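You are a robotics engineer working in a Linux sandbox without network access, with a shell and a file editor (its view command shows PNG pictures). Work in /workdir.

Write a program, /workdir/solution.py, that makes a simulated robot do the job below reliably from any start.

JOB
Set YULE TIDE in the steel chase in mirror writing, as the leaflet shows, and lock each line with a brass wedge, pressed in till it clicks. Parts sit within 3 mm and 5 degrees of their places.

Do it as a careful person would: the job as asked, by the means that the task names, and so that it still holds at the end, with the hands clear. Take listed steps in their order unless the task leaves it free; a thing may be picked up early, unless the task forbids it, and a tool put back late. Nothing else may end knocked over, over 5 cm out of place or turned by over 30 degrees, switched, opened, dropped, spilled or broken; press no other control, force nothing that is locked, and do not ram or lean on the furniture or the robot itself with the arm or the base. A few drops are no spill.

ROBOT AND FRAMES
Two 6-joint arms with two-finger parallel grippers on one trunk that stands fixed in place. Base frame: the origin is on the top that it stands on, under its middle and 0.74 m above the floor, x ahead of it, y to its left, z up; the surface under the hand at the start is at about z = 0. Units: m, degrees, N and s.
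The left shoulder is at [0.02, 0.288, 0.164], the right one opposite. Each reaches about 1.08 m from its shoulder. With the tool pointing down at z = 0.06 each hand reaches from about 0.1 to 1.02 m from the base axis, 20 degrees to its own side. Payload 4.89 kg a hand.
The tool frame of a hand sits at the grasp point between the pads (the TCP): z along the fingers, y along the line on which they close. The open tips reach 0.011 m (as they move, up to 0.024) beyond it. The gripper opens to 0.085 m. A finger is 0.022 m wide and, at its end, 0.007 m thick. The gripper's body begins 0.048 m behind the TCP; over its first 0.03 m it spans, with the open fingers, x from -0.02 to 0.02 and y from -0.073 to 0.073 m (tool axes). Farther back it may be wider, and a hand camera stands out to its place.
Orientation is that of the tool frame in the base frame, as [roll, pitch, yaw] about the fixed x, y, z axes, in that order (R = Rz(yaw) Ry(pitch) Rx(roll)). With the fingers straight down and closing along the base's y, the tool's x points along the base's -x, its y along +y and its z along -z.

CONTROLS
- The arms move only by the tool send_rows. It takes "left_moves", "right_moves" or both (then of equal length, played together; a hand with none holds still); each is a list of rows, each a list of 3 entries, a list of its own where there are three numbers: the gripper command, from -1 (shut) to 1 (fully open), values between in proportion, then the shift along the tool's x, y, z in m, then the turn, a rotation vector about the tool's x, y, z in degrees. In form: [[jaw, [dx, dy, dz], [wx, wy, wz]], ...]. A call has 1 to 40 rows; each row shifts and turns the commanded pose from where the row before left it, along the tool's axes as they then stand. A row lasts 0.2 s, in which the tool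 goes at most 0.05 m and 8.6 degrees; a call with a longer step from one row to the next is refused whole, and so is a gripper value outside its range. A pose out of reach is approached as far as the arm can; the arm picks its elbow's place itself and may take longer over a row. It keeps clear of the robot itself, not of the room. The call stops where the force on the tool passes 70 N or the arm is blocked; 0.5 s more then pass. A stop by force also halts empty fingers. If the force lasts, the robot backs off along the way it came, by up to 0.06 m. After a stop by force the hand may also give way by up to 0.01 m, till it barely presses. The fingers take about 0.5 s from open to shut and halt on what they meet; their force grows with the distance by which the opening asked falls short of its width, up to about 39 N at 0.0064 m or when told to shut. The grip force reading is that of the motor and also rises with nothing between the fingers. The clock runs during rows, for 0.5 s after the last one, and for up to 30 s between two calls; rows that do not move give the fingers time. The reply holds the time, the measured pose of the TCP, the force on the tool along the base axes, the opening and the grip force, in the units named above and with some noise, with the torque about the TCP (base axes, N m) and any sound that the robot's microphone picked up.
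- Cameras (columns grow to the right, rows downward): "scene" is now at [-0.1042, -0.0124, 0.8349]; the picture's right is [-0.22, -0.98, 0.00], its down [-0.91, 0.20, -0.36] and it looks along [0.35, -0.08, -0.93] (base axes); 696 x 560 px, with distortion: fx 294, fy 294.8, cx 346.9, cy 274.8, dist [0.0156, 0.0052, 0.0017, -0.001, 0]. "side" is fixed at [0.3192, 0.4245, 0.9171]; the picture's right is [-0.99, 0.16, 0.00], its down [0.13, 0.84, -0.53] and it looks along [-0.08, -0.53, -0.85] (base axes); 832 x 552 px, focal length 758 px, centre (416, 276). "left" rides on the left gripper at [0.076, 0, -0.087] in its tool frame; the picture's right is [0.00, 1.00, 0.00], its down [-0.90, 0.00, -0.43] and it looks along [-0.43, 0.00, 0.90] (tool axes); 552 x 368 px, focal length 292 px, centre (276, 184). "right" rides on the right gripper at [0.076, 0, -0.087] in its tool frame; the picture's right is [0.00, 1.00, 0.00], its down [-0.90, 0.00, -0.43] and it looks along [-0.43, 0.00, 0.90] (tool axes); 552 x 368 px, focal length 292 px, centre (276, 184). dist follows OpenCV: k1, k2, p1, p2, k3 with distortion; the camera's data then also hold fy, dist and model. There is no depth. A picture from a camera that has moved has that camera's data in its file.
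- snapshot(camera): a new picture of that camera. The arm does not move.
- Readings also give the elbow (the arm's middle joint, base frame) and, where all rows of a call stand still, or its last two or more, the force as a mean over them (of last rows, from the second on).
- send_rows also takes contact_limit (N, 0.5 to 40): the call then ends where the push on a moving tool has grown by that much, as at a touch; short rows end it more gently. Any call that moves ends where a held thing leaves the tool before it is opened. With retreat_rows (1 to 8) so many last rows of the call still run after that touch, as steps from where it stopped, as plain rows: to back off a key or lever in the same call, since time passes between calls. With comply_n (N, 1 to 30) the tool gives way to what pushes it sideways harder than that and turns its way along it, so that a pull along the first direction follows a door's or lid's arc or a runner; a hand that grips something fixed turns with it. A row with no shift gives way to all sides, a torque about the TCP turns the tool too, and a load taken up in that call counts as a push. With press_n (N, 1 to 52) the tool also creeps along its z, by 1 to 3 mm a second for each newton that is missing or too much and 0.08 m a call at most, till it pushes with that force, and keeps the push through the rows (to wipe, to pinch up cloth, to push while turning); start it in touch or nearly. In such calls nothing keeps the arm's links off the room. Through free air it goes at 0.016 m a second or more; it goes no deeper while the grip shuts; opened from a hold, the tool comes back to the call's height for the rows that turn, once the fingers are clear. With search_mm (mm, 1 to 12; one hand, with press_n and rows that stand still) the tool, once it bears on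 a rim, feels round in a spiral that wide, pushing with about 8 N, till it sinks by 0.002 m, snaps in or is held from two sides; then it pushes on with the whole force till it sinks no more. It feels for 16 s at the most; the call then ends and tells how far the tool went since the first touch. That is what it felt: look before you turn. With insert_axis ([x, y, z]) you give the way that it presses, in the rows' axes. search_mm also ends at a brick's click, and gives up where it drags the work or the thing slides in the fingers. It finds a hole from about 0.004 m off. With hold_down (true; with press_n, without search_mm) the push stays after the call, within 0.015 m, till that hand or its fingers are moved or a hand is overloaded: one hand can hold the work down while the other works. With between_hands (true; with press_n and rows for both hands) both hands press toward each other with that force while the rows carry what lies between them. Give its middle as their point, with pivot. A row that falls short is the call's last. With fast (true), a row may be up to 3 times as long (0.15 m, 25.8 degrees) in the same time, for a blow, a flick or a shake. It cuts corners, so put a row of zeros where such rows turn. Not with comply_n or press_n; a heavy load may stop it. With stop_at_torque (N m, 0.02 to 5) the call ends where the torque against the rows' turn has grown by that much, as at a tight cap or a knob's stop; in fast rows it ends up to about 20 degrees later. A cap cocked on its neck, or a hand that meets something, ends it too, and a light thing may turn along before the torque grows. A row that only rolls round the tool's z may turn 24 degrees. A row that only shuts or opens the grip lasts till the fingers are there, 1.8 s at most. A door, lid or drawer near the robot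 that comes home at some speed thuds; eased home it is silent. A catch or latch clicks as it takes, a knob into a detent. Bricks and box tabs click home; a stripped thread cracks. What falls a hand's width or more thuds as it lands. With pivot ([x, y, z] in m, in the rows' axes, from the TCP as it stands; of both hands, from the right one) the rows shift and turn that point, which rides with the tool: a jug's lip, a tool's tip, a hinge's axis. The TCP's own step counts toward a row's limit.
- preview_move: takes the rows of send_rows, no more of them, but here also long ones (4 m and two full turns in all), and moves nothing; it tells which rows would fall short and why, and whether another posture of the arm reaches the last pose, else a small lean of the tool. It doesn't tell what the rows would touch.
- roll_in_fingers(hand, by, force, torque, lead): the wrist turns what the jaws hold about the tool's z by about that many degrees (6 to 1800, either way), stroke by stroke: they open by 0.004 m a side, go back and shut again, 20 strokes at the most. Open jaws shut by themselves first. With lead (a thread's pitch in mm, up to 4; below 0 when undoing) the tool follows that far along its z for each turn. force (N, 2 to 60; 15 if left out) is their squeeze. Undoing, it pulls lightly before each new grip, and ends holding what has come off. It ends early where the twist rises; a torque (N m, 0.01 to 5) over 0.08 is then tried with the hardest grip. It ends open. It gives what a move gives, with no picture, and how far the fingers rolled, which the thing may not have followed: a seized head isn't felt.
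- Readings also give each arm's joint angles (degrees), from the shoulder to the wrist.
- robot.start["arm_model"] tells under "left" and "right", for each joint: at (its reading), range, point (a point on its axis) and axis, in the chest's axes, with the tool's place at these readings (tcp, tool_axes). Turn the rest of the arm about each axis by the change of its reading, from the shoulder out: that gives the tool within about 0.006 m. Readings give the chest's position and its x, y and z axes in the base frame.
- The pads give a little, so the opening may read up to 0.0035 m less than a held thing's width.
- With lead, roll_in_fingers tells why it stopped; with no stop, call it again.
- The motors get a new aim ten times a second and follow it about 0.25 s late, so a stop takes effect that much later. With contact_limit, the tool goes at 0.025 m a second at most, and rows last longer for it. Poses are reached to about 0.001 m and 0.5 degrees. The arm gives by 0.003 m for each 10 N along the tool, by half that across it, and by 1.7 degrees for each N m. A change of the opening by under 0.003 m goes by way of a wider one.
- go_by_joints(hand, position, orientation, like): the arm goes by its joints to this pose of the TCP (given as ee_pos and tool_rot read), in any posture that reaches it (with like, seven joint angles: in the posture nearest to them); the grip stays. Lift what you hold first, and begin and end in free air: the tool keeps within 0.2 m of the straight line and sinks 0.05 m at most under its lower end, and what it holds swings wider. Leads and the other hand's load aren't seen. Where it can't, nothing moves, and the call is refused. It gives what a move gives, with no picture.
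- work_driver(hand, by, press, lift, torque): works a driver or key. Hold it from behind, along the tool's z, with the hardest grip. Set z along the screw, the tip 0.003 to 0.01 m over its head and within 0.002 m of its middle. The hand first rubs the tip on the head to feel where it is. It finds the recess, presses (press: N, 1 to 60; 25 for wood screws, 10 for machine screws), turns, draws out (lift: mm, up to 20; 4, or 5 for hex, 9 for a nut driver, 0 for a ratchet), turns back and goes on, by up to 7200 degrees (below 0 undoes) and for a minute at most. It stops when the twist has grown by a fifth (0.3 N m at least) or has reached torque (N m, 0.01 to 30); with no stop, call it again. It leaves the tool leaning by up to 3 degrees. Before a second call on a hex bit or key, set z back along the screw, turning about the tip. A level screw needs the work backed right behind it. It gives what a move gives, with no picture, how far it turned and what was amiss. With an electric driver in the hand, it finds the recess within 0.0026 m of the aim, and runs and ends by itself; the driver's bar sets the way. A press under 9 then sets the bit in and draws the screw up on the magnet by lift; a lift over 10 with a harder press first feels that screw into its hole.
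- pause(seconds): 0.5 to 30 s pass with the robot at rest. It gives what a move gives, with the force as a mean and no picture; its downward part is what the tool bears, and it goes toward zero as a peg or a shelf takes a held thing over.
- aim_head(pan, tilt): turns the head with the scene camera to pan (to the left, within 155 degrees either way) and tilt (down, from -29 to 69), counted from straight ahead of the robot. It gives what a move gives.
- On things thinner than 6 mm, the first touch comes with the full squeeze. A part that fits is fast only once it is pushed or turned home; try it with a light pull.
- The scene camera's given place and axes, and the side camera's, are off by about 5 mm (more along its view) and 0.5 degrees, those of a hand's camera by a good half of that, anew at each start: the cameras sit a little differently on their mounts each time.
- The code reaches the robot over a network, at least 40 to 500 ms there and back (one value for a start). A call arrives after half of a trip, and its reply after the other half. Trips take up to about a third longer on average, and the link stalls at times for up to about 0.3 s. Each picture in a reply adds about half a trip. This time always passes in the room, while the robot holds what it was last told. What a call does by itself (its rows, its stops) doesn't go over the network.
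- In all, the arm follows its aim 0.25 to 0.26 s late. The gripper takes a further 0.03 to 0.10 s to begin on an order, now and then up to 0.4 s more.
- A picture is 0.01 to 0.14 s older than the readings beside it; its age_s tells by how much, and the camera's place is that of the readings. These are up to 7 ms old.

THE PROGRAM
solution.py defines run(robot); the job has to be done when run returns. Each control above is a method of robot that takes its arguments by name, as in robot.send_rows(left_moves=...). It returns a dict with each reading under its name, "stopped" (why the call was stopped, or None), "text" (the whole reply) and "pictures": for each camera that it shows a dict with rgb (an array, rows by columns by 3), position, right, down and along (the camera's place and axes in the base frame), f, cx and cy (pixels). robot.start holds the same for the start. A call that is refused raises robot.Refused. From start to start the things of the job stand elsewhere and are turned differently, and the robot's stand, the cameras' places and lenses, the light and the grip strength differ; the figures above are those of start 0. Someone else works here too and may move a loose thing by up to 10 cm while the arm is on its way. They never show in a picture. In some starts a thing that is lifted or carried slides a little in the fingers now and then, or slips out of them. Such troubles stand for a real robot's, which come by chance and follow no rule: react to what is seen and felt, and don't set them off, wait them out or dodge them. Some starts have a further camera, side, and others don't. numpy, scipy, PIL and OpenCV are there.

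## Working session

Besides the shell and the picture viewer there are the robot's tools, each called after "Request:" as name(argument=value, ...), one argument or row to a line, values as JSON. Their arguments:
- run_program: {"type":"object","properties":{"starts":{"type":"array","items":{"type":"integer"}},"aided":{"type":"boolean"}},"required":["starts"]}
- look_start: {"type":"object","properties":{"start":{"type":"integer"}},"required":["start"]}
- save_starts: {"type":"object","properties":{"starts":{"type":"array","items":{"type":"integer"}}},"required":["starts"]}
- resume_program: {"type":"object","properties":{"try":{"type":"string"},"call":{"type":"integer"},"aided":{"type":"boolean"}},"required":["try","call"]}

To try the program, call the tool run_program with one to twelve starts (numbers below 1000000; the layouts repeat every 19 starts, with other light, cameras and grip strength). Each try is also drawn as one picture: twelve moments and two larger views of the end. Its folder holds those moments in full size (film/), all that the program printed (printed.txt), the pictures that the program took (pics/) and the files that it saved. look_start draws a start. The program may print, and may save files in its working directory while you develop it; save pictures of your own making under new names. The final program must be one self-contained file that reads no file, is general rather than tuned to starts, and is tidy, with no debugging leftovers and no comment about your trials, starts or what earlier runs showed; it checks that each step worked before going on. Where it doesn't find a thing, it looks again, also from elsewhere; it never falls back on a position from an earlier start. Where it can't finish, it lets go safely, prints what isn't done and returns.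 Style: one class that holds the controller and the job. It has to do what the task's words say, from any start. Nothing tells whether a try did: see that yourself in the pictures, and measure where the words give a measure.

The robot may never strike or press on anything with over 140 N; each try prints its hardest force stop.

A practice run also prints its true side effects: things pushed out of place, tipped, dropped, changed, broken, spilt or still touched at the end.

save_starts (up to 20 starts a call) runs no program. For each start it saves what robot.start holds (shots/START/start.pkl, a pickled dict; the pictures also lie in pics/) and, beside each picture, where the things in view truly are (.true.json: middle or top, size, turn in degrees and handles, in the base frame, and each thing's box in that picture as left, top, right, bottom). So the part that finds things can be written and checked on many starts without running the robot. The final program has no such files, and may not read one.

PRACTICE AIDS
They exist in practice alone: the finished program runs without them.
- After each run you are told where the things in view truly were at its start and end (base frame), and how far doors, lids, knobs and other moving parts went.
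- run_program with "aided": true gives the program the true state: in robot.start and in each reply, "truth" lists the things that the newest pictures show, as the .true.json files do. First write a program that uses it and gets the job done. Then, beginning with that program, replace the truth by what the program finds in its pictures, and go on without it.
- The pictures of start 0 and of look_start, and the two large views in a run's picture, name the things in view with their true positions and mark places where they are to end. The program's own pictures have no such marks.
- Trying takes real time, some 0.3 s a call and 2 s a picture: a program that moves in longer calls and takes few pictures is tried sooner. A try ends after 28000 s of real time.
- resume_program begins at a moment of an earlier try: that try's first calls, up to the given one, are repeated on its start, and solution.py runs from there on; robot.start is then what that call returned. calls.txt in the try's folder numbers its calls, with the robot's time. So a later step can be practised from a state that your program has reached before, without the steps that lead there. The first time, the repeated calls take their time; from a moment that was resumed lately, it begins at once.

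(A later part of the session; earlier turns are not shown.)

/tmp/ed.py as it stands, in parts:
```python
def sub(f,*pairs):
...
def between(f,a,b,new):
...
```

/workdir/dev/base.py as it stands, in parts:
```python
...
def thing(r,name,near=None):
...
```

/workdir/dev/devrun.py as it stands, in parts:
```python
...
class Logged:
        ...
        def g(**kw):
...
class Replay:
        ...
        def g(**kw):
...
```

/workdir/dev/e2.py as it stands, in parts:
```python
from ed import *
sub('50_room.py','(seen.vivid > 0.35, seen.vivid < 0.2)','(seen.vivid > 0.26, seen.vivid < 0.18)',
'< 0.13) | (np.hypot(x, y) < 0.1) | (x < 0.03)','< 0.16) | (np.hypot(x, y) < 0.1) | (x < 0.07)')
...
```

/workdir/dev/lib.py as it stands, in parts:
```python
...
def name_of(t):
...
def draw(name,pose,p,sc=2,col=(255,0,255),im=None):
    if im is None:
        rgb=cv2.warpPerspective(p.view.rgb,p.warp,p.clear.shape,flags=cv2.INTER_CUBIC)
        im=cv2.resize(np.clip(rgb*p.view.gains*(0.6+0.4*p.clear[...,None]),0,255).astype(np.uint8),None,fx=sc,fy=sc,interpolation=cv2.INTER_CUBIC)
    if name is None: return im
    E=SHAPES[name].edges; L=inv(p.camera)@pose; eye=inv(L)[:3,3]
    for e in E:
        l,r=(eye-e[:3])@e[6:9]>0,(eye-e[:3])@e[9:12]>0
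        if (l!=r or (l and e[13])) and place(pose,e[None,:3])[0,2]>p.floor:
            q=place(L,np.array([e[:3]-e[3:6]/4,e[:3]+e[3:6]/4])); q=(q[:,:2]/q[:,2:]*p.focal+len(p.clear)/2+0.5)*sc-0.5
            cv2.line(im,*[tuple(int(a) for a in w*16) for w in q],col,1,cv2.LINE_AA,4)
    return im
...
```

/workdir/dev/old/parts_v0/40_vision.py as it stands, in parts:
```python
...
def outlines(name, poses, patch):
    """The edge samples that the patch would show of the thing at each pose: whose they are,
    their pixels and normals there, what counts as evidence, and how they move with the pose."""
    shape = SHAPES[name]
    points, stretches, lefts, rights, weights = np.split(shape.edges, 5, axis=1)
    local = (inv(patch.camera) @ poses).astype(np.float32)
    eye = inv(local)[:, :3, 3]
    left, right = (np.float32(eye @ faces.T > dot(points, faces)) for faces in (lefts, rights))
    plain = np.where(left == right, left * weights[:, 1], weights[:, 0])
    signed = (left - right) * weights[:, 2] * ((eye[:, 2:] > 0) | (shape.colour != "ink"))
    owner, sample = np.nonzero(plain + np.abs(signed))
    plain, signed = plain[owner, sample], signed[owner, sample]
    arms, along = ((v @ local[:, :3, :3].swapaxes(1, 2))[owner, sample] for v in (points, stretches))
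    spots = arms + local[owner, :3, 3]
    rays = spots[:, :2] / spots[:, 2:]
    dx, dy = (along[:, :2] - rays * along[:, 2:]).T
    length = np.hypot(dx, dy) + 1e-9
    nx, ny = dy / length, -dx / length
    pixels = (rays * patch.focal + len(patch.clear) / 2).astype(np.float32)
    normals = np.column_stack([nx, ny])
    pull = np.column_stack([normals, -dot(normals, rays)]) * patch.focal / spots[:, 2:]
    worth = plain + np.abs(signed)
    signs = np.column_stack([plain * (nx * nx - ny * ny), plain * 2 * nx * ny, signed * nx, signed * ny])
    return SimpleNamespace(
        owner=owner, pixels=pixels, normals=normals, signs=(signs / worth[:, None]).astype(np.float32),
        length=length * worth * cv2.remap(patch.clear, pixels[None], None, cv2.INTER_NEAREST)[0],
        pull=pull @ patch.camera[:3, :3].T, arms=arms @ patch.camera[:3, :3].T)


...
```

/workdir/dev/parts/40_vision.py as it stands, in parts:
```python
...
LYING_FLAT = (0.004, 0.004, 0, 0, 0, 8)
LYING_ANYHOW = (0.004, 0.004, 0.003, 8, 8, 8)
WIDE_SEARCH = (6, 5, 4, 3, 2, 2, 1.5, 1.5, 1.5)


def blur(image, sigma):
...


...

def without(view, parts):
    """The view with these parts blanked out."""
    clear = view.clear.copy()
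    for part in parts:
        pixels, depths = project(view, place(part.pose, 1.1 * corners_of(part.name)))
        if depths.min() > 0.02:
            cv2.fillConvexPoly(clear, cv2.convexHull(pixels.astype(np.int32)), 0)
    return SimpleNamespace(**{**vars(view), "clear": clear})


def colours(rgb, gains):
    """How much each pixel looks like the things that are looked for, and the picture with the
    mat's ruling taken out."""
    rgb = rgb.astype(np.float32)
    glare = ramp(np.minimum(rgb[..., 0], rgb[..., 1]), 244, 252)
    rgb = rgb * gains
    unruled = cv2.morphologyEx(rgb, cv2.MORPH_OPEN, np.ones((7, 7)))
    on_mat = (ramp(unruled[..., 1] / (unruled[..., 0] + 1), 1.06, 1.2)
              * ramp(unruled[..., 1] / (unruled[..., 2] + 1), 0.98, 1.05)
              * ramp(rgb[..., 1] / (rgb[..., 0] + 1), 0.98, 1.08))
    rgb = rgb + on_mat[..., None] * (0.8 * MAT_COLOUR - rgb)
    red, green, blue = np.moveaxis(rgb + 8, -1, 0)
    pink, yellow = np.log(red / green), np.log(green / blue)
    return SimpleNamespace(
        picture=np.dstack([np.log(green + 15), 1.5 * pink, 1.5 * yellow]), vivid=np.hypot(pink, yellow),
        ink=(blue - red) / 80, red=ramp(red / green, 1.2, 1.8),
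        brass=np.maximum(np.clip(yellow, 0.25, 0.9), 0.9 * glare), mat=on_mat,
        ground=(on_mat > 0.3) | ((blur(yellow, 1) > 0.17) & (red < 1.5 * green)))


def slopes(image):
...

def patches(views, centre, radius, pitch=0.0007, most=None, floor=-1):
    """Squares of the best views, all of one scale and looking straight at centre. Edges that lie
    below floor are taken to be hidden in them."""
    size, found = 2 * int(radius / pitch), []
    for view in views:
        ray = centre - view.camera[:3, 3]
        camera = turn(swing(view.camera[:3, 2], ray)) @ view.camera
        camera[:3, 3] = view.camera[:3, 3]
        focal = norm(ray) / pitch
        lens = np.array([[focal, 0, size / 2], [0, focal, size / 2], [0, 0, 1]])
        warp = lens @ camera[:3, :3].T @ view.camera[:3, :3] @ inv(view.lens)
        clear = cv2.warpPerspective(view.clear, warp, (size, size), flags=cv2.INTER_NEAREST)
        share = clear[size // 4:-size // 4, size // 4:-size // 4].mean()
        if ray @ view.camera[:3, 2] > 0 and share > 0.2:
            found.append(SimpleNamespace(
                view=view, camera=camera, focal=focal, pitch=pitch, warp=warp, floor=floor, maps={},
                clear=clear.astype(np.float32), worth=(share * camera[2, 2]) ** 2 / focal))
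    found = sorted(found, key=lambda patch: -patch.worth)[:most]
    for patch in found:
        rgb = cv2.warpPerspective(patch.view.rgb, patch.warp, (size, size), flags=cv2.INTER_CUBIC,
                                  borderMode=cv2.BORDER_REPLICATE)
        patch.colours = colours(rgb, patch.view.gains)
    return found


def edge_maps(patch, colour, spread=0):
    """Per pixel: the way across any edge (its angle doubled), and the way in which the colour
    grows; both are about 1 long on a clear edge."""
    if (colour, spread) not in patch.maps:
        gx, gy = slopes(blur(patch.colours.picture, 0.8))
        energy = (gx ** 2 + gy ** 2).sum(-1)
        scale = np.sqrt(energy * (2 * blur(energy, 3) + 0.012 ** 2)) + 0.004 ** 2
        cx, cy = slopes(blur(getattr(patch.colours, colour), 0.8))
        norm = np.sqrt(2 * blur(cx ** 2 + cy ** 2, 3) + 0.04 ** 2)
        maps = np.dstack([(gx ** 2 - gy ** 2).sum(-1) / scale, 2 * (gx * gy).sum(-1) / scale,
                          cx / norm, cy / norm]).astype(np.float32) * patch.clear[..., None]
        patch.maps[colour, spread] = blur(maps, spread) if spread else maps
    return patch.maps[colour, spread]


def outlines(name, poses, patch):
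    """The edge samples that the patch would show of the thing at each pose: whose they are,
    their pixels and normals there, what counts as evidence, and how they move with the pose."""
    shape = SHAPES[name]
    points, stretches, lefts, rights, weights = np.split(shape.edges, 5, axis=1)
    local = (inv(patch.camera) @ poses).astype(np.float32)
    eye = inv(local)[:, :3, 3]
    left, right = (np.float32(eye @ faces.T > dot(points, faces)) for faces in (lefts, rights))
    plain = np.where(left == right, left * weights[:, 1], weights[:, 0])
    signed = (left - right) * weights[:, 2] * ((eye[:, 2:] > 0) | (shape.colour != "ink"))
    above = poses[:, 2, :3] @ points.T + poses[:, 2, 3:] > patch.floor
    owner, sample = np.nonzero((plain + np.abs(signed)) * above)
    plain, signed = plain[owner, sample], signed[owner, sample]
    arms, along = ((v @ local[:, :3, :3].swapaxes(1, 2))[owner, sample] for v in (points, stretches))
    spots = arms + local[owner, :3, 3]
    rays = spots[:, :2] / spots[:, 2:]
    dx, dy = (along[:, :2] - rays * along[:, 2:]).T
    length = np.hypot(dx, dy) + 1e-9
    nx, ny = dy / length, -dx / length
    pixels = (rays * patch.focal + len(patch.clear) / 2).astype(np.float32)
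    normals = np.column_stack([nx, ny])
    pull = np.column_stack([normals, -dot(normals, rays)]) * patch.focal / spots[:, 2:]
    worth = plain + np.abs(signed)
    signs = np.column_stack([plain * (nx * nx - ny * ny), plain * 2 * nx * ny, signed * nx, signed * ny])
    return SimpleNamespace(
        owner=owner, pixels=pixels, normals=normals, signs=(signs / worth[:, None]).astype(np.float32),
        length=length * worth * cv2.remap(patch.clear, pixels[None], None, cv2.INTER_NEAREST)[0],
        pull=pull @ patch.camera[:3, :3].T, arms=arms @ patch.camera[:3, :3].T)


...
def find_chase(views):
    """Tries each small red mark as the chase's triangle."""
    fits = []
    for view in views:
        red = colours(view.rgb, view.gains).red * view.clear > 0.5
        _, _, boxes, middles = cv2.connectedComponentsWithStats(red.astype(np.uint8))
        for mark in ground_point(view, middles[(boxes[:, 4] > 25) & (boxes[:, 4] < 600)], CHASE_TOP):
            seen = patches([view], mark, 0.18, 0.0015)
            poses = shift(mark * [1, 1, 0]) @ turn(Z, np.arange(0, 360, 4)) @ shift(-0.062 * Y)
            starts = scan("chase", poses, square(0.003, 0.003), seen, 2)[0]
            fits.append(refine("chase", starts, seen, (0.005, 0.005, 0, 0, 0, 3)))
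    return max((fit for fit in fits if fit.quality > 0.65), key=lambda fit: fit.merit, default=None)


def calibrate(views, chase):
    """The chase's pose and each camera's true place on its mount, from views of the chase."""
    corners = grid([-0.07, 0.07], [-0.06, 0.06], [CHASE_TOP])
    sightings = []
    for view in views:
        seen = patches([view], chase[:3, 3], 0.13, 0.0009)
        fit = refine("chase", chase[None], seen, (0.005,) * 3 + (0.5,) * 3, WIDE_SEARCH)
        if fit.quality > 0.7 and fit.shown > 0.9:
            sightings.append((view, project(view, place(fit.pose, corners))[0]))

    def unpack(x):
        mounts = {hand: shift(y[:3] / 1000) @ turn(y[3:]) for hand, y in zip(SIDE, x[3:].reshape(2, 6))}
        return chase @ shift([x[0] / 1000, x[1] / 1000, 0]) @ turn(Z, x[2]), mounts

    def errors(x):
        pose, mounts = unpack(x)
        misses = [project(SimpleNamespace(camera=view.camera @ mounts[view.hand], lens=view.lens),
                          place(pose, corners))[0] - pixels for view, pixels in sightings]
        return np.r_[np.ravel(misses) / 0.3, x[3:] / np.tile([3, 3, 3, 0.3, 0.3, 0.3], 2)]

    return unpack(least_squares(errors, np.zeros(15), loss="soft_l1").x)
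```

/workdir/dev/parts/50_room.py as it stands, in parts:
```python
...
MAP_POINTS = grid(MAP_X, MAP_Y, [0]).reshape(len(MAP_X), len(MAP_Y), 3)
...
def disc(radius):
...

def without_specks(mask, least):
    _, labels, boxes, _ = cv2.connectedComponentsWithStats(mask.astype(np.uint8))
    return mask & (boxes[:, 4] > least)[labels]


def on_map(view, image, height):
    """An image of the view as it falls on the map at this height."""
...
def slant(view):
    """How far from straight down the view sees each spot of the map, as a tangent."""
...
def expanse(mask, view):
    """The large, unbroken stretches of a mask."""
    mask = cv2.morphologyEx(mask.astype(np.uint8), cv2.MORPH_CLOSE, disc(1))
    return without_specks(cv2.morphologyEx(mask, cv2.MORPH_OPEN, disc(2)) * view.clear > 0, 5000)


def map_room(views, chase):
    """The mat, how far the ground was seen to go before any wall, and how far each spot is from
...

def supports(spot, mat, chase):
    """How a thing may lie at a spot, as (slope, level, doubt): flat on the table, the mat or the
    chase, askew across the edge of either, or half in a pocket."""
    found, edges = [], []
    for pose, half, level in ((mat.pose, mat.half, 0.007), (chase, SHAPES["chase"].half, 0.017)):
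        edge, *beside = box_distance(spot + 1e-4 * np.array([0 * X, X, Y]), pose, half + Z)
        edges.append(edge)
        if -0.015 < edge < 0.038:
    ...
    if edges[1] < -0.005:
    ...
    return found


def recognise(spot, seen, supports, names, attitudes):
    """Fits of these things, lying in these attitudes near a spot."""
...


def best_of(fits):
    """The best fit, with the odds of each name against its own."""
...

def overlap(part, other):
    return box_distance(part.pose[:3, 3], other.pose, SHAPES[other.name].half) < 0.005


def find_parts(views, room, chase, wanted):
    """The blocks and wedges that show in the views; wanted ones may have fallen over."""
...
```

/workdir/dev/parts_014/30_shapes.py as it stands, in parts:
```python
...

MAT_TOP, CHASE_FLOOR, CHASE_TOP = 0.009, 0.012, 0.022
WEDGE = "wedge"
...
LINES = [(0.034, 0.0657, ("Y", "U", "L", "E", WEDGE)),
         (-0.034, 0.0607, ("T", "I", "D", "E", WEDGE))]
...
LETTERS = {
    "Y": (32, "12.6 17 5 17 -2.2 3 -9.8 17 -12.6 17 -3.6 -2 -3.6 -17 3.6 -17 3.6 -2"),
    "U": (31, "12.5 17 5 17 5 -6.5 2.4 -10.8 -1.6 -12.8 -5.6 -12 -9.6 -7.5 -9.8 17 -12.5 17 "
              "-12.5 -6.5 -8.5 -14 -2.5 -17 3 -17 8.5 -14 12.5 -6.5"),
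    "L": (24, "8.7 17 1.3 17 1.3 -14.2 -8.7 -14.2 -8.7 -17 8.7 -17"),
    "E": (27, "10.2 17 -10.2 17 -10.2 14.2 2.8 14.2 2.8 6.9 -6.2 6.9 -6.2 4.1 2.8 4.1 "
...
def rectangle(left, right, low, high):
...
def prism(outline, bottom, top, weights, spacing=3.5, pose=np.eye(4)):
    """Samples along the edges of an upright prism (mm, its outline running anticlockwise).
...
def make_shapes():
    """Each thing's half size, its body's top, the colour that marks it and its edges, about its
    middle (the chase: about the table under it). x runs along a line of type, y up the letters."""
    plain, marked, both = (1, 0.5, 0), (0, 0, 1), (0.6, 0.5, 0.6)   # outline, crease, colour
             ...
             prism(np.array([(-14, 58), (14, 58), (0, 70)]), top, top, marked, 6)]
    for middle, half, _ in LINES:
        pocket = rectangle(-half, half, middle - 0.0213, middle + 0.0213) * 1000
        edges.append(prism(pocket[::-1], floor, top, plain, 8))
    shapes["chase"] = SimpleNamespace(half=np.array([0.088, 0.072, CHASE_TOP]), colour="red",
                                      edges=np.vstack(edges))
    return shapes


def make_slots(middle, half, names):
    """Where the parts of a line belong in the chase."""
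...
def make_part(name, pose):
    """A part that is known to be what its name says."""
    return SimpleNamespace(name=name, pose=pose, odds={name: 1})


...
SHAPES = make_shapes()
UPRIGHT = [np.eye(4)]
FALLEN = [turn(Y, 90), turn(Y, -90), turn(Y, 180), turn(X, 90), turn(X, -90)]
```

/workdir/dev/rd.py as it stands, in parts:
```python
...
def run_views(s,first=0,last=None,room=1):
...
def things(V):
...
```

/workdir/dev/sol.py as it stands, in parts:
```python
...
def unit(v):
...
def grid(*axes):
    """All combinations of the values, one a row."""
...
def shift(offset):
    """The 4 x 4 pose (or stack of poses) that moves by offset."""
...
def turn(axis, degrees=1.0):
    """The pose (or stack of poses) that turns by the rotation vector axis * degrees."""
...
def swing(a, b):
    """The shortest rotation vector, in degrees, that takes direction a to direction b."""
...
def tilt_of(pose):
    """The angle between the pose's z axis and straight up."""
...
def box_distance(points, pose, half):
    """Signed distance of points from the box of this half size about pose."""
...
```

View /workdir/tmp/m.png

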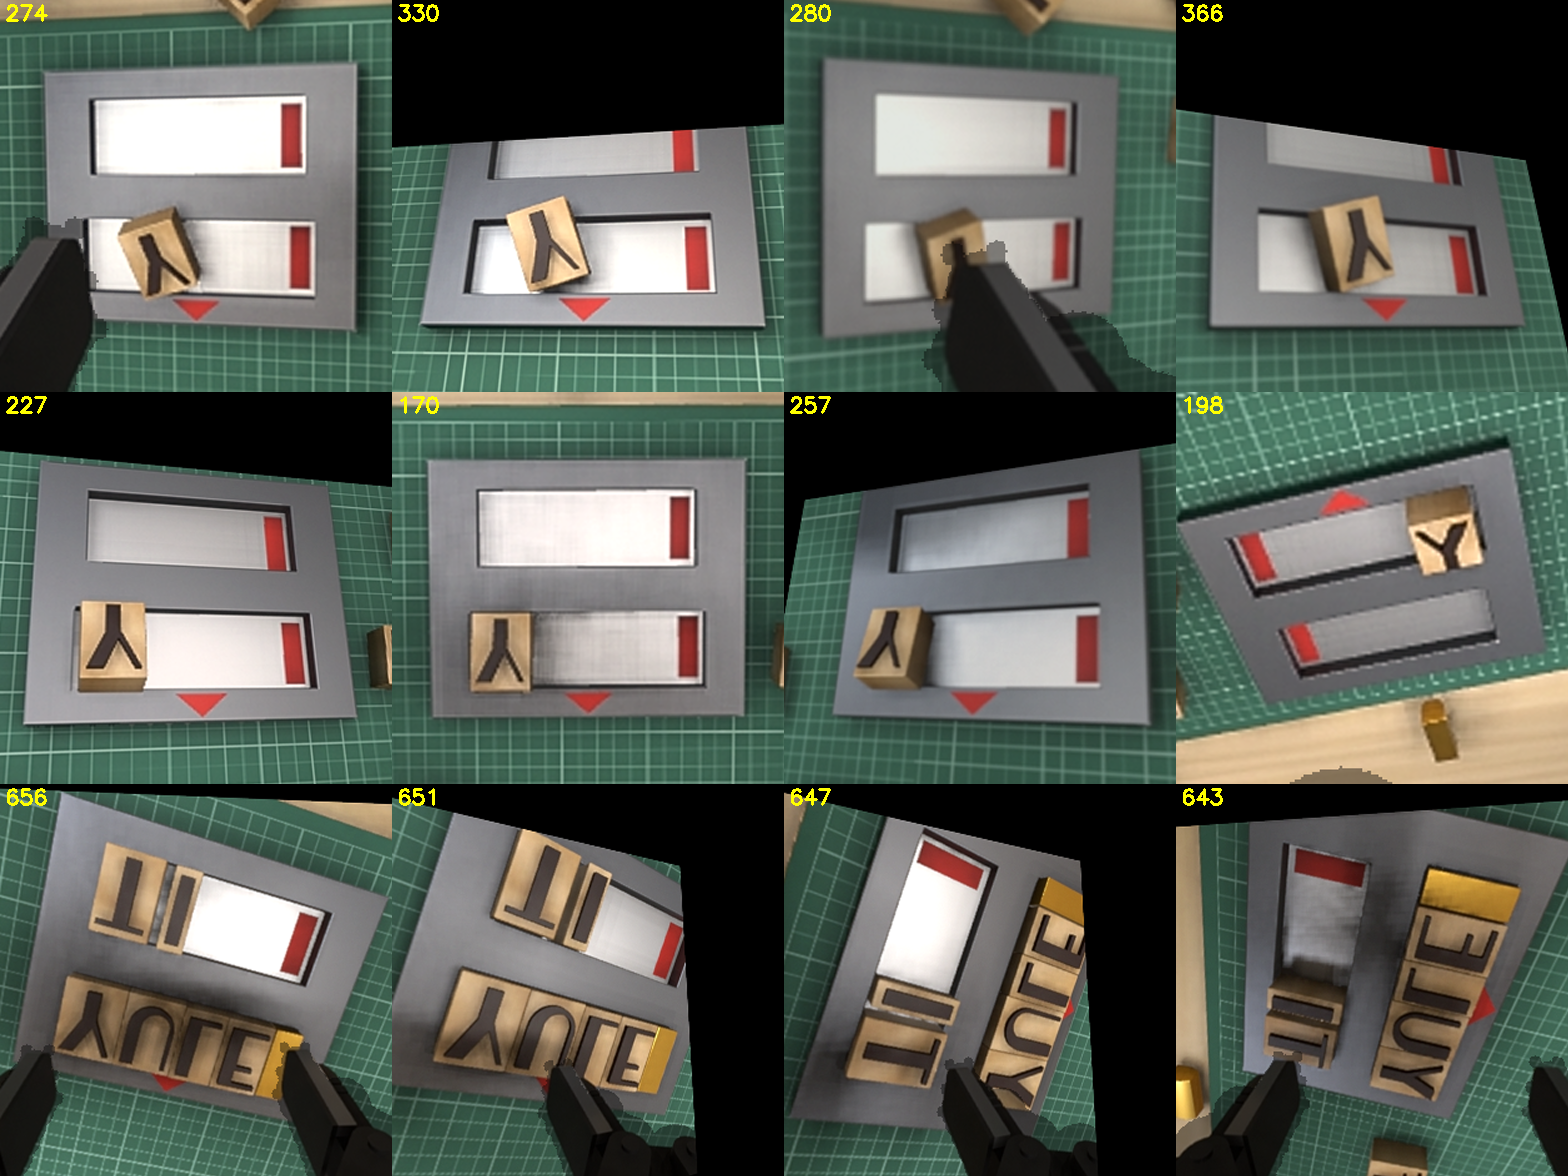

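```bash
cd /workdir/dev; sed -n 60,100p ../runs/014_start16/trace.txt | cut -c1-200; echo; grep -h -B2 -A3 "search" ../runs/014_start*/trace.txt | cut -c1-170 | head -90
```

```text
[417] SETBACK the fingers missed the T
[428]   identify 2 I t90 q0.18 unsure [0.071 0.017 0.007] {} | true T t0 err [ 14.7 -81.6  -5. ] dyaw 36.3
[523] SURVEY 2 cpu 26 chase [0.2692 0.0052] -90.15 P(229,155 t0 q0.85) V(399,-225 t0 q0.80) D(232,317 t14 q0.78) T(55,99 t0 q0.75) E(135,117 t0 q0.69) F(319,-145 t0 q0.72) I(414,57 t0 q0.73) wedge(145
[531]   identify 2 T t0 q0.88 sure [0.055 0.1   0.012] {} | true T t0 err [-1.1  0.6 -0.5] dyaw -0.7
[531]   way T left c10.3 shift lean10 ax0 sp14
[538]     pick_up T q0.89 d [0.3 0.7 0. ] [0.  0.  0.1] 
[555] LAID T [0.252 0.228 0.02 ] t0 lean10
[564]   identify 2 T t0 q0.87 sure [0.252 0.228 0.02 ] {} | true T t0 err [-0.1  0.4 -0.5] dyaw 0.4
[564]   way T left c0.5 SET lean0 ax1 sp14
[569]     pick_up T q1.00 d [-0.2 -0.3  0. ] [ 0.   0.  -0.5] 
[576] INSERT T left clock 876
[580]     follow_chase chase q0.96 d [0.7 0.6 0. ] [0.  0.  0.3] 
[589]      feel False [-5.6 -0.8 10.8] [-0.   0.1  0.3] [0.0, 0.2, 1.2] 
[590] stopped: stopped in row 3 (left hand): it sank and bears again, or is held from two sides; the commanded pose is now th
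[590]      search False [-6.2  0.5  0.8] [0.2 0.  0.1] [0.4, -0.2, 0.4] stopped in row 3 (left hand): it sank and bears again, or is held from two sides; the comm
[592]      feel False [0.6 0.8 1.6] [0.3 0.  0.1] [1.4, 1.3, -0.5] 
[599]     follow_chase chase q1.08 d [-0.2  0.6  0. ] [ 0.  0. -0.] 
[599]     is_seated E q0.82 d [-1.1  0.7  0. ] [ 0.   0.  -0.1] 
[608]   identify 2 I t0 q0.83 sure [0.414 0.058 0.02 ] {} | true I t0 err [-0.   0.7 -0.5] dyaw 0.1
[608]   way I left c0.3 SET lean0 ax1 sp14
[613]     pick_up I q0.83 d [0.4 0.1 0. ] [ 0.   0.  -0.3] 
[620] INSERT I left clock 937
[624]     follow_chase chase q1.17 d [0.2 0.7 0. ] [0. 0. 0.] 
[631]      feel False [-4.3  0.1  8.9] [-0.   0.1  0.3] [-0.2, 0.4, -0.2] 
[632] stopped: stopped in row 3 (left hand): it sank and bears again, or is held from two sides; the commanded pose is now th
[632]      search False [-6.1  1.  -0. ] [-0.6 -0.5  0.7] [-0.7, 0.2, 0.4] stopped in row 3 (left hand): it sank and bears again, or is held from two sides; the comm
[634]      feel False [-3.2  1.2 -0.3] [-0.6 -0.6  0.7] [-0.2, 0.1, 0.5] 
[643]     follow_chase chase q1.07 d [ 0.1 -0.2  0. ] [0.  0.  0.2] 
[643]     is_seated L q0.62 d [-0.6 -0.   0. ] [0.  0.  0.1] 
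[643]     is_seated I q0.45 d [-0.2  0.4  0. ] [0.  0.  1.4] 
[647]     follow_chase chase q1.05 d [ 0.  -0.1  0. ] [0.  0.  0.1] 
[647]     is_seated I q0.30 d [-1.8  0.3  0. ] [0.  0.  6.3] 
[651]     follow_chase chase q1.07 d [ 0.  -0.2  0. ] [0.  0.  0.1] 
[651]     is_seated I q0.69 d [-3.8  0.   0. ] [0.  0.  0.6] 
[660]   identify 2 T t7 q0.85 sure [ 0.233 -0.04   0.025] {} | true T t0 err [-2.5  0.9  1.1] dyaw -1.4
[666]   identify 3 T t0 q0.87 sure [ 0.235 -0.041  0.024] {} | true T t0 err [-1.4  0.4 -0.5] dyaw -0.3
[763] SURVEY 3 cpu 23 chase [0.2692 0.0052] -90.15 V(399,-225 t0 q0.81) D(232,318 t14 q0.77) F(319,-145 t0 q0.78) P(230,155 t0 q0.75) E(135,117 t0 q0.70) wedge(145,-136 t90 q0.81)
[771]   identify 2 wedge t90 q0.91 sure [ 0.145 -0.135  0.008] {} | true wedge t90 err [-1.4  1.   0. ] dyaw 0.3
[775]   identify 3 wedge t90 q0.92 sure [ 0.145 -0.135  0.008] {'I': 0.8} | true wedge t90 err [-1.4  0.8  0. ] dyaw 0.2
[779]   identify 4 wedge t90 q0.84 sure [ 0.145 -0.135  0.008] {'I': 0.88} | true wedge t90 err [-1.2  0.6  0. ] dyaw 0.3
[783]   identify 5 wedge t94 q0.87 sure [ 0.145 -0.135  0.007] {} | true wedge t90 err [-0.9  0.6 -0.7] dyaw -1.0

[326]      feel False [-5.2  0.   8.4] [-0.1  0.1  0.1] [0.9, -0.2, -0.1] 
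[327] stopped: stopped in row 3 (left hand): it sank and bears again, or is held from two sides; the commanded pose is now th
[327]      search False [-6.3  0.4 -0.2] [-0.1 -0.1  0.1] [-0.8, -0.4, 1.8] stopped in row 3 (left hand): it sank and bears again, or is held from two sides; the comm
[329]      feel False [1.5 0.6 0.3] [-0.2 -0.1  0.1] [0.3, 0.8, -0.4] 
[338]     follow_chase chase q1.02 d [-0.3 -0.6  0. ] [0.  0.  0.1] 
[347]   identify 2 U t0 q0.95 sure [ 0.287 -0.308  0.02 ] {} | true U t0 err [-0.5  1.6 -0.5] dyaw -0.5
--
[419]      feel False [-5.1  0.7  9.4] [-0.2 -0.1  0. ] [-0.2, -0.6, 1.4] 
[420] stopped: stopped in row 3 (left hand): it sank and bears again, or is held from two sides; the commanded pose is now th
[420]      search False [-5.   0.3  0.2] [-1.   0.5  0. ] [-0.8, 0.4, 2.0] stopped in row 3 (left hand): it sank and bears again, or is held from two sides; the comm
[422]      feel False [-0.3  0.5  0.7] [-1.   0.6  0. ] [-1.3, 1.5, -0.8] 
[429]     follow_chase chase q1.01 d [0.9 0.9 0. ] [ 0.   0.  -0.1] 
[440]   identify 2 E t0 q0.93 sure [ 0.218 -0.285  0.02 ] {} | true E t0 err [-0.7  1.6 -0.5] dyaw 0.4
--
[576] stopped: stopped in row 3 (right hand): it sank and bears again, or is held from two sides; the commanded pose is now t
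[576] text: heard: snap
[576]      search False [ 0.7 -0.   0.4] [ 0.1 -0.3 -0.1] [-1.0, 0.3, 0.1] stopped in row 3 (right hand): it sank and bears again, or is held from two sides; the com
[583]      press True [-5.5  0.  33.5]  [-1.4, -3.2, 12.7] 
[589]     follow_chase chase q1.05 d [-0.1 -0.4  0. ] [0.  0.  0.3] 
[598]   identify 2 T t0 q0.98 sure [ 0.419 -0.105  0.02 ] {} | true T t0 err [-0.6  1.7 -0.5] dyaw -0.7
--
[712]      feel False [-4.   0.5  9. ] [-0.  -0.3 -0.1] [-0.7, -0.1, -1.1] 
[713] stopped: stopped in row 3 (left hand): it sank and bears again, or is held from two sides; the commanded pose is now th
[713]      search False [-4.1 -0.3  0.2] [0.6 0.3 0.4] [-0.3, 0.0, 0.7] stopped in row 3 (left hand): it sank and bears again, or is held from two sides; the comm
[715]      feel True [ 3.5 -0.2  0.8] [0.7 0.4 0.3] [1.2, 2.2, 0.6] 
[722]     follow_chase chase q1.00 d [0.5 0.8 0. ] [0.  0.  0.1] 
[722]     is_seated I q0.78 d [1.2 0.8 0. ] [0.  0.  0.7] 
--
[255]      feel False [-5.1 -1.1  9.9] [ 0.1 -0.  -0.1] [0.1, 0.9, 1.1] 
[256] stopped: stopped in row 3 (right hand): it sank and bears again, or is held from two sides; the commanded pose is now t
[256]      search False [-4.6  0.5  0. ] [0.2 0.  0.5] [0.5, -0.6, 0.5] stopped in row 3 (right hand): it sank and bears again, or is held from two sides; the com
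[258]      feel False [0.1 0.4 0.8] [0.2 0.1 0.5] [0.7, 1.7, -0.9] 
[267]     follow_chase chase q0.93 d [-0.3  0.   0. ] [0.  0.  0.1] 
[276]   identify 2 L t0 q0.86 sure [0.372 0.2   0.02 ] {} | true L t0 err [-1.  -0.4 -0.5] dyaw -0.1
--
[342]      feel False [-4.5  0.8  8.5] [-0.4  0.1 -0. ] [0.1, -0.6, 0.3] 
[343] stopped: stopped in row 3 (left hand): it sank and bears again, or is held from two sides; the commanded pose is now th
[343]      search False [-6.3  0.3 -0.1] [0.4 0.1 0.3] [0.8, 0.1, 0.0] stopped in row 3 (left hand): it sank and bears again, or is held from two sides; the comm
[345]      feel False [0.7 0.3 0.1] [0.4 0.2 0.3] [-0.1, 2.4, -0.4] 
[352]     follow_chase chase q1.03 d [-0.5 -0.3  0. ] [0. 0. 0.] 
[352]     is_seated E q0.79 d [-1.6 -0.6  0. ] [0.  0.  0.3] 
--
[467]      feel False [-5.9 -0.3  9.3] [-0.1  0.1 -0.1] [0.5, 1.1, 0.2] 
[468] stopped: stopped in row 3 (left hand): it sank and bears again, or is held from two sides; the commanded pose is now th
[468]      search False [-6.   0.6  0.4] [-0.4 -0.4 -0. ] [-0.9, -0.4, 1.1] stopped in row 3 (left hand): it sank and bears again, or is held from two sides; the comm
[470]      feel False [0.  0.8 1.4] [-0.4 -0.4 -0. ] [-0.1, 1.5, -0.6] 
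[479]     follow_chase chase q1.08 d [ 0.6 -0.4  0. ] [0.  0.  0.2] 
[492]   identify 2 I t0 q0.77 sure [0.452 0.23  0.02 ] {} | true I t0 err [-0.9 -0.  -0.5] dyaw 0.2
--
[546]      feel False [-4.9 -1.2  9.9] [-0.3 -0.2  0.1] [0.0, -0.1, 1.0] 
[547] stopped: stopped in row 3 (left hand): it sank and bears again, or is held from two sides; the commanded pose is now th
[547]      search False [-4.6  0.3 -0.1] [0.6 0.2 0.1] [-1.0, -0.2, 1.2] stopped in row 3 (left hand): it sank and bears again, or is held from two sides; the comm
[549]      feel False [ 0.4  0.3 -0.1] [0.6 0.2 0.1] [-0.3, 0.7, -0.2] 
[558]     follow_chase chase q1.10 d [ 0.5 -0.1  0. ] [0.  0.  0.2] 
[567]   identify 2 D t0 q0.92 sure [0.32  0.077 0.02 ] {} | true D t0 err [-0.3 -0.8 -0.5] dyaw -0.0
--
[593]      feel False [-6.  -0.   8.9] [-0.   0.1  0.2] [0.5, -0.2, 0.1] 
[594] stopped: stopped in row 3 (right hand): it sank and bears again, or is held from two sides; the commanded pose is now t
[594]      search False [-5.8  0.5  0. ] [-0.5 -0.2 -0. ] [-1.4, -1.4, 0.7] stopped in row 3 (right hand): it sank and bears again, or is held from two sides; the com
[596]      feel False [1.8 0.8 1.3] [-0.5 -0.1 -0. ] [0.2, 1.7, 0.0] 
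[605]     follow_chase chase q1.07 d [ 0.2 -0.2  0. ] [0.  0.  0.2] 
[605]     is_seated L q0.53 d [-0.6 -0.5  0. ] [ 0.   0.  -0.9] 
--
[684] stopped: stopped in row 3 (right hand): it sank and bears again, or is held from two sides; the commanded pose is now t
[684] text: heard: snap
[684]      search False [0.5 0.5 0.1] [0.1 0.1 0.1] [-0.1, -0.6, 0.3] stopped in row 3 (right hand): it sank and bears again, or is held from two sides; the com
[690]      press True [-7.2 -0.8 33.6]  [-2.7, -3.0, 13.9] 
[696]     follow_chase chase q0.00 d [0. 0. 0.] [0. 0. 0.] 
[696]     is_seated Y q0.80 d [ 1.6 -0.1  0. ] [0.  0.  0.4] 
--
[201]      feel False [-4.5  0.5  9. ] [ 0. -0.  0.] [0.6, -0.1, 0.8] 
[202] stopped: stopped in row 3 (right hand): it sank and bears again, or is held from two sides; the commanded pose is now t
[202]      search False [-3.5 -0.8  0.3] [ 0.6  0.3 -0.1] [0.4, -0.1, 1.2] stopped in row 3 (right hand): it sank and bears again, or is held from two sides; the com
[204]      feel False [-1.1 -0.7  1. ] [ 0.7  0.3 -0.1] [-0.3, 1.0, 0.0] 
[211]     follow_chase chase q1.05 d [ 0.4 -0.3  0. ] [ 0.   0.  -0.1] 
[220]   identify 2 U t0 q0.83 sure [ 0.463 -0.275  0.02 ] {} | true U t0 err [ 0.4 -0.6 -0.5] dyaw -0.1
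--
[245]      feel False [-5.3 -0.8  9. ] [ 0.3 -0.   0. ] [1.0, -0.1, 0.1] 
[246] stopped: stopped in row 3 (right hand): it sank and bears again, or is held from two sides; the commanded pose is now t
[246]      search False [-5.4 -0.5 -0. ] [ 0.4 -0.  -0.5] [0.6, -0.6, 1.0] stopped in row 3 (right hand): it sank and bears again, or is held from two sides; the com
[248]      feel False [-1.1 -0.8  1.1] [ 0.3 -0.  -0.5] [0.0, 2.2, -0.4] 
[255]     follow_chase chase q1.00 d [0.5 1.1 0. ] [ 0.   0.  -0.1] 
[266]   identify 2 L t5 q0.87 sure [ 0.43  -0.106  0.02 ] {} | true L t0 err [ 0.6 -1.1 -1.4] dyaw -0.3
--
[377] stopped: stopped in row 3 (right hand): it sank and bears again, or is held from two sides; the commanded pose is now t
[377] text: heard: snap
[377]      search False [ 0.4 -0.4  0.3] [-0.2 -0.   0.2] [-0.7, 0.0, 1.0] stopped in row 3 (right hand): it sank and bears again, or is held from two sides; the com
[386]      press True [-6.2 -1.3 33.4]  [-2.7, -1.5, 14.1] 
[392]     follow_chase chase q1.05 d [0.6 0.5 0. ] [0.  0.  0.1] 
[392]     is_seated L q0.59 d [0.  0.5 0. ] [ 0.   0.  -0.4] 
```

```bash
cd /workdir/dev; cat > e3.py <<'E'
from ed import *
# shapes: boxes
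sub('30_shapes.py',
'''    """Each thing's half size, its body's top, the colour that marks it and its edges, about its
    middle (the chase: about the table under it). x runs along a line of type, y up the letters."""''',
'''    """Each thing's half size, its body's top, the colour that marks it and its edges, about its
    middle (the chase: about the table under it). x runs along a line of type, y up the letters."""''',
'''    for middle, half, _ in LINES:
        pocket = rectangle(-half, half, middle - 0.0213, middle + 0.0213) * 1000
        edges.append(prism(pocket[::-1], floor, top, plain, 8))
    shapes["chase"] = SimpleNamespace(half=np.array([0.088, 0.072, CHASE_TOP]), colour="red",
                                      edges=np.vstack(edges))
    return shapes
''',
'''    bars = [(-88, 88, -12.7, 12.7), (-88, 88, 55.3, 72), (-88, 88, -72, -55.3)]
    for middle, half, _ in LINES:
        end, near, far = 1000 * np.array([half, middle - 0.0213, middle + 0.0213])
        edges.append(prism(rectangle(-end, end, near, far)[::-1], floor, top, plain, 8))
        bars += [(-88, -end, near, far), (end, 88, near, far)]
    for shape in shapes.values():
        shape.boxes = [(np.eye(4), shape.half)]
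    boxes = [(shift([a + b, c + d, 0]), np.array([b - a, d - c, CHASE_TOP])) for a, b, c, d in np.divide(bars, 2000)]
    shapes["chase"] = SimpleNamespace(half=np.array([0.088, 0.072, CHASE_TOP]), colour="red", edges=np.vstack(edges),
                                      boxes=boxes + [(np.eye(4), np.array([0.088, 0.072, CHASE_FLOOR]))])
    return shapes
''',
'''    return SimpleNamespace(name=name, pose=pose, odds={name: 1})
''',
'''    return SimpleNamespace(name=name, pose=pose, quality=1, odds={name: 1})


def boxes_of(things):
    """The boxes (pose, half size) that fill these things."""
    return [(thing.pose @ pose, half) for thing in things for pose, half in SHAPES[thing.name].boxes]


def distance_from(things, points):
    return np.min([box_distance(points, *box) for box in boxes_of(things)] + [1 + 0 * points[..., 0]], axis=0)
''')
between('40_vision.py','def without(view, parts):','def colours(','')
between('40_vision.py','def patches(','def edge_maps(','''def depths_of(things, patch):
    """How far ahead the nearest of these things is at each pixel of the patch (1 m: none is)."""
    size = len(patch.clear)
    rays = np.float32((grid(range(size), range(size), [0])[:, [1, 0, 2]] - size / 2 + 0.01) / patch.focal)
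    rays[:, 2] = 1
    depths = np.ones(size * size, np.float32)
    for pose, half in boxes_of(things):
        eye = np.float32(inv(pose) @ patch.camera)
        near_and_far = np.float32([-half - 0.001, half + 0.001] - eye[:3, 3])[..., None] / (eye[:3, :3] @ rays.T)
        enter, leave = near_and_far.min(0).max(0), near_and_far.max(0).min(0)
        depths = np.where((0 < enter) & (enter < leave), np.minimum(depths, enter), depths)
    return depths.reshape(size, size)


def patches(views, centre, radius, known=(), pitch=0.0007, most=None):
    """Squares of the best views, all of one scale and looking straight at centre. They tell what
    the known things hide, and where the edges of known parts may mislead a search."""
    size, found = 2 * int(radius / pitch), []
    known = [thing for thing in known if distance_from([thing], centre) < radius + 0.05]
    for view in views:
        ray = centre - view.camera[:3, 3]
        camera = turn(swing(view.camera[:3, 2], ray)) @ view.camera
        camera[:3, 3] = view.camera[:3, 3]
        focal = norm(ray) / pitch
        lens = np.array([[focal, 0, size / 2], [0, focal, size / 2], [0, 0, 1]])
        warp = lens @ camera[:3, :3].T @ view.camera[:3, :3] @ inv(view.lens)
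        clear = cv2.warpPerspective(view.clear, warp, (size, size), flags=cv2.INTER_NEAREST)
        share = clear[size // 4:-size // 4, size // 4:-size // 4].mean()
        if ray @ view.camera[:3, 2] > 0 and share > 0.2:
            found.append(SimpleNamespace(
                view=view, camera=camera, focal=focal, pitch=pitch, warp=warp, maps={},
                clear=clear.astype(np.float32), worth=(share * camera[2, 2]) ** 2 / focal))
    found = sorted(found, key=lambda patch: -patch.worth)[:most]
    for patch in found:
        rgb = cv2.warpPerspective(patch.view.rgb, patch.warp, (size, size), flags=cv2.INTER_CUBIC,
                                  borderMode=cv2.BORDER_REPLICATE)
        patch.colours = colours(rgb, patch.view.gains)
        patch.depths = patch.clear * depths_of(known, patch)
        patch.misleading = depths_of([thing for thing in known if thing.name != "chase"], patch) < 1
    return found


''')
sub('40_vision.py',
'''        patch.maps[colour, spread] = blur(maps, spread) if spread else maps
''','''        if spread:
            maps[patch.misleading] *= 0.4
        patch.maps[colour, spread] = blur(maps, spread) if spread else maps
''',
'''    above = poses[:, 2, :3] @ points.T + poses[:, 2, 3:] > patch.floor
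    owner, sample = np.nonzero((plain + np.abs(signed)) * above)
''','''    owner, sample = np.nonzero(plain + np.abs(signed))
''',
'''    worth = plain + np.abs(signed)
''','''    in_sight = spots[:, 2] < cv2.remap(patch.depths, pixels[None], None, cv2.INTER_NEAREST)[0]
    worth = plain + np.abs(signed)
''',
'''        length=length * worth * cv2.remap(patch.clear, pixels[None], None, cv2.INTER_NEAREST)[0],
        pull=pull @ patch.camera[:3, :3].T, arms=arms @ patch.camera[:3, :3].T)''',
'''        length=length * worth * in_sight, pull=pull @ patch.camera[:3, :3].T, arms=arms @ patch.camera[:3, :3].T)''',
'patches([view], mark, 0.18, 0.0015)','patches([view], mark, 0.18, pitch=0.0015)',
'patches([view], chase[:3, 3], 0.13, 0.0009)','patches([view], chase[:3, 3], 0.13, pitch=0.0009)')
between('50_room.py','def supports(','def recognise(','''def likely_spots(views, room, chase, type_set):
    """How much each spot of the map looks like a loose part: by corners that stand out from the
    ground, or in the chase by the colour of wood and brass."""
    corners, weight, warm = np.zeros((3,) + MAP_POINTS.shape[:2])
    for view in views:
        seen, height, steep = colours(view.rgb, view.gains), view.camera[2, 3], slant(view) < 1
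        near_ground = closed(expanse(seen.ground, view), 9) * view.clear
        gx, gy = slopes(blur(seen.picture, 0.7))
        scale = cv2.erode(near_ground, disc(2)) / ((gx ** 2 + gy ** 2).sum(-1) + 0.03 ** 2)
        width = 0.007 * view.lens[0, 0] / height
        xx, xy, yy = (blur(g.sum(-1) * scale, width) for g in (gx * gx, gx * gy, gy * gy))
        trust = cv2.erode(near_ground, disc(3), borderValue=0) / height ** 2
        corners += on_map(view, (xx + yy - np.hypot(xx - yy, 2 * xy)) * width * trust, 0.022) * steep
        weight += on_map(view, trust, 0.022) * steep
        warm += on_map(view, (closed(seen.ground & (seen.mat < 0.3), 4) - 0.5) * view.clear, 0.033) * steep
    on_ground = (room.spans[..., 0] > 0) & (box_distance(MAP_POINTS, room.mat.pose, room.mat.half) < 0.22)
    return np.where(box_distance(MAP_POINTS, chase, SHAPES["chase"].half) > 0.002, corners / (weight + 2) * on_ground,
                    3.0 * (warm > 0) * (distance_from(type_set, MAP_POINTS + 0.025 * Z) > 0.004))


def supports(spot, mat, chase, type_set):
    """How a thing may lie at a spot, as (slope, level, doubt): flat on the table, the mat, the
    chase or the type, askew across the edge of any of them, or half in a pocket."""
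    found, edges = [], []
    for pose, half, level in ((mat.pose, mat.half, 0.007), (chase, SHAPES["chase"].half, 0.017)):
        edge, *beside = box_distance(spot + 1e-4 * np.array([0 * X, X, Y]), pose, half + Z)
        edges.append(edge)
        if -0.015 < edge < 0.038:
            found.append((turn(unit(np.cross(Z, [*(beside - edge), 0])), 20), level, LYING_ANYHOW))
    from_type = distance_from(type_set, spot * [1, 1, 0] + CHASE_TOP * Z)
    levels = {0: edges[0] > -0.003, MAT_TOP: edges[0] < 0.012 and edges[1] > -0.003,
              CHASE_TOP: edges[1] < 0.012, CHASE_FLOOR: edges[1] < -0.015, TYPE_TOP: from_type < 0.012}
    found += [(np.eye(4), level, LYING_FLAT) for level, possible in levels.items() if possible]
    for lean, level, possible in ((18, 0.018, edges[1] < -0.005), (30, 0.03, from_type < 0.03)):
        found += [(turn(chase[:3, :3] @ axis, lean), level, LYING_ANYHOW) for axis in (X, -X, Y, -Y) if possible]
    return found


''')
between('50_room.py','def find_parts(',None,'''def find_parts(views, room, chase, type_set, wanted):
    """The loose blocks and wedges that show in the views; wanted ones may have fallen over."""
    likely, sites, missing = likely_spots(views, room, chase, type_set), [], list(wanted)
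    known = type_set + [make_part("chase", chase)]
    while (smooth := blur(likely, 3.5)).max() > 0.7 and len(sites) < 45:
        spot = MAP_POINTS[np.unravel_index(smooth.argmax(), smooth.shape)] + 0.02 * Z
        site = spot, patches(views, spot, 0.055, known, most=4), supports(spot, room.mat, chase, type_set)
        fits = recognise(*site, [*LETTERS, WEDGE], UPRIGHT)
        fit = best_of(fits)
        firm = fit.quality > FIRM and fit.name != WEDGE
        sites.append((None if firm else site, fits))
        likely[norm(MAP_POINTS[..., :2] - spot[:2], axis=-1) < 0.015] = 0
        if fit.quality > 0.45:
            likely[distance_from([fit], MAP_POINTS + fit.pose[2, 3] * Z) < 0.012] = 0
        if firm:
            known.append(fit)
            if fit.name in missing:
                missing.remove(fit.name)
    found = [best_of(fits + (recognise(*site, sorted(set(missing)), FALLEN) if site else []))
             for site, fits in sites]
    parts = []
    for fit in sorted(found, key=lambda fit: -fit.merit):
        if fit.quality > 0.45 and distance_from(parts + type_set, fit.pose[:3, 3]) > 0.005:
            parts.append(fit)
    return parts
''')
between('50_room.py','def overlap(','def find_parts(','')
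sub('50_room.py','''def without_specks(''','''def closed(mask, radius):
    return cv2.morphologyEx(mask.astype(np.uint8), cv2.MORPH_CLOSE, disc(radius))


def without_specks(''',
'''    mask = cv2.morphologyEx(mask.astype(np.uint8), cv2.MORPH_CLOSE, disc(1))
    return without_specks(cv2.morphologyEx(mask, cv2.MORPH_OPEN, disc(2)) * view.clear > 0, 5000)''',
'''    return without_specks(cv2.morphologyEx(closed(mask, 1), cv2.MORPH_OPEN, disc(2)) * view.clear > 0, 5000)''')
sub('30_shapes.py','MAT_TOP, CHASE_FLOOR, CHASE_TOP = 0.009, 0.012, 0.022','MAT_TOP, CHASE_FLOOR, CHASE_TOP, TYPE_TOP = 0.009, 0.012, 0.022, 0.035')
sub('40_vision.py','WIDE_SEARCH = (6, 5, 4, 3, 2, 2, 1.5, 1.5, 1.5)\n','WIDE_SEARCH = (6, 5, 4, 3, 2, 2, 1.5, 1.5, 1.5)\nFIRM = 0.62   # the quality from which a fit is trusted\n')
E
python e3.py; ./build.sh
sed -i 's/ and place(pose,e\[None,:3\])\[0,2\]>p.floor//' lib.py
cat > t33.py <<'E'
# find_parts on logged surveys: args start:first:last:nset
from rd import *
for a in sys.argv[1:]:
    s,first,last,k=a.split(':') if ':' in a else (a,0,0,0)
    s=s if '/' in s else int(s)
    V,chase=run_views(s,int(first),int(last)); t0=time.process_time(); R=map_room(V,chase)
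    slots=[q for l in LINES for q in make_slots(*l)]; TS=[make_part(q.name,chase@q.pose) for q in slots[:int(k)]]
    parts=find_parts(V,R,chase,TS,[q.name for q in slots[int(k):]]); T=[t for t in things(V) if name_of(t) not in (None,'chase')]
    out=[]; used=set()
    for p in parts:
        i=min(range(len(T)),key=lambda i:norm(T[i]['centre']-p.pose[:3,3])); t=T[i]; e=norm(t['centre']-p.pose[:3,3])*1e3; used|={i} if e<15 else set()
        ok=name_of(t)==p.name and e<4 and abs(t['tilt']-tilt_of(p.pose))<10
        if not ok or box_distance(p.pose[:3,3]*[1,1,0],chase,SHAPES['chase'].half)<0: out.append('%s(%.0f,%.0f,%.0f t%.0f q%.2f | %s t%d e%.0f)'%(p.name,*p.pose[:3,3]*1e3,tilt_of(p.pose),p.quality,name_of(t),t['tilt'],e))
    print(a,'%.0f s'%(time.process_time()-t0),len(parts),*out,'MISSED',[(name_of(t),np.round(t['centre'],3).tolist()) for i,t in enumerate(T) if i not in used and distance_from(TS,np.array(t['centre']))>0],flush=True)
E
./all.sh t33.py 7:268:366:0 18:164:257:0 16:666:763:6 7:366:463:0 18:257:353:0 16:783:880:6
```

```text
1412 sol.py
7:268:366:0 27 s 13 Y(352,-13,29 t17 q0.80 | Y t18 e1) MISSED []
16:666:763:6 21 s 7 I(236,-14,24 t0 q0.68 | I t0 e1) MISSED []
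18:257:353:0 23 s 13 Y(303,-143,28 t15 q0.79 | Y t15 e1) MISSED []
18:164:257:0 23 s 13 Y(303,-143,28 t15 q0.83 | Y t15 e1) MISSED []
7:366:463:0 27 s 13 Y(351,-13,29 t17 q0.82 | Y t18 e1) MISSED []
16:783:880:6 26 s 7 I(236,-15,24 t0 q0.58 | I t0 e1) MISSED []
```

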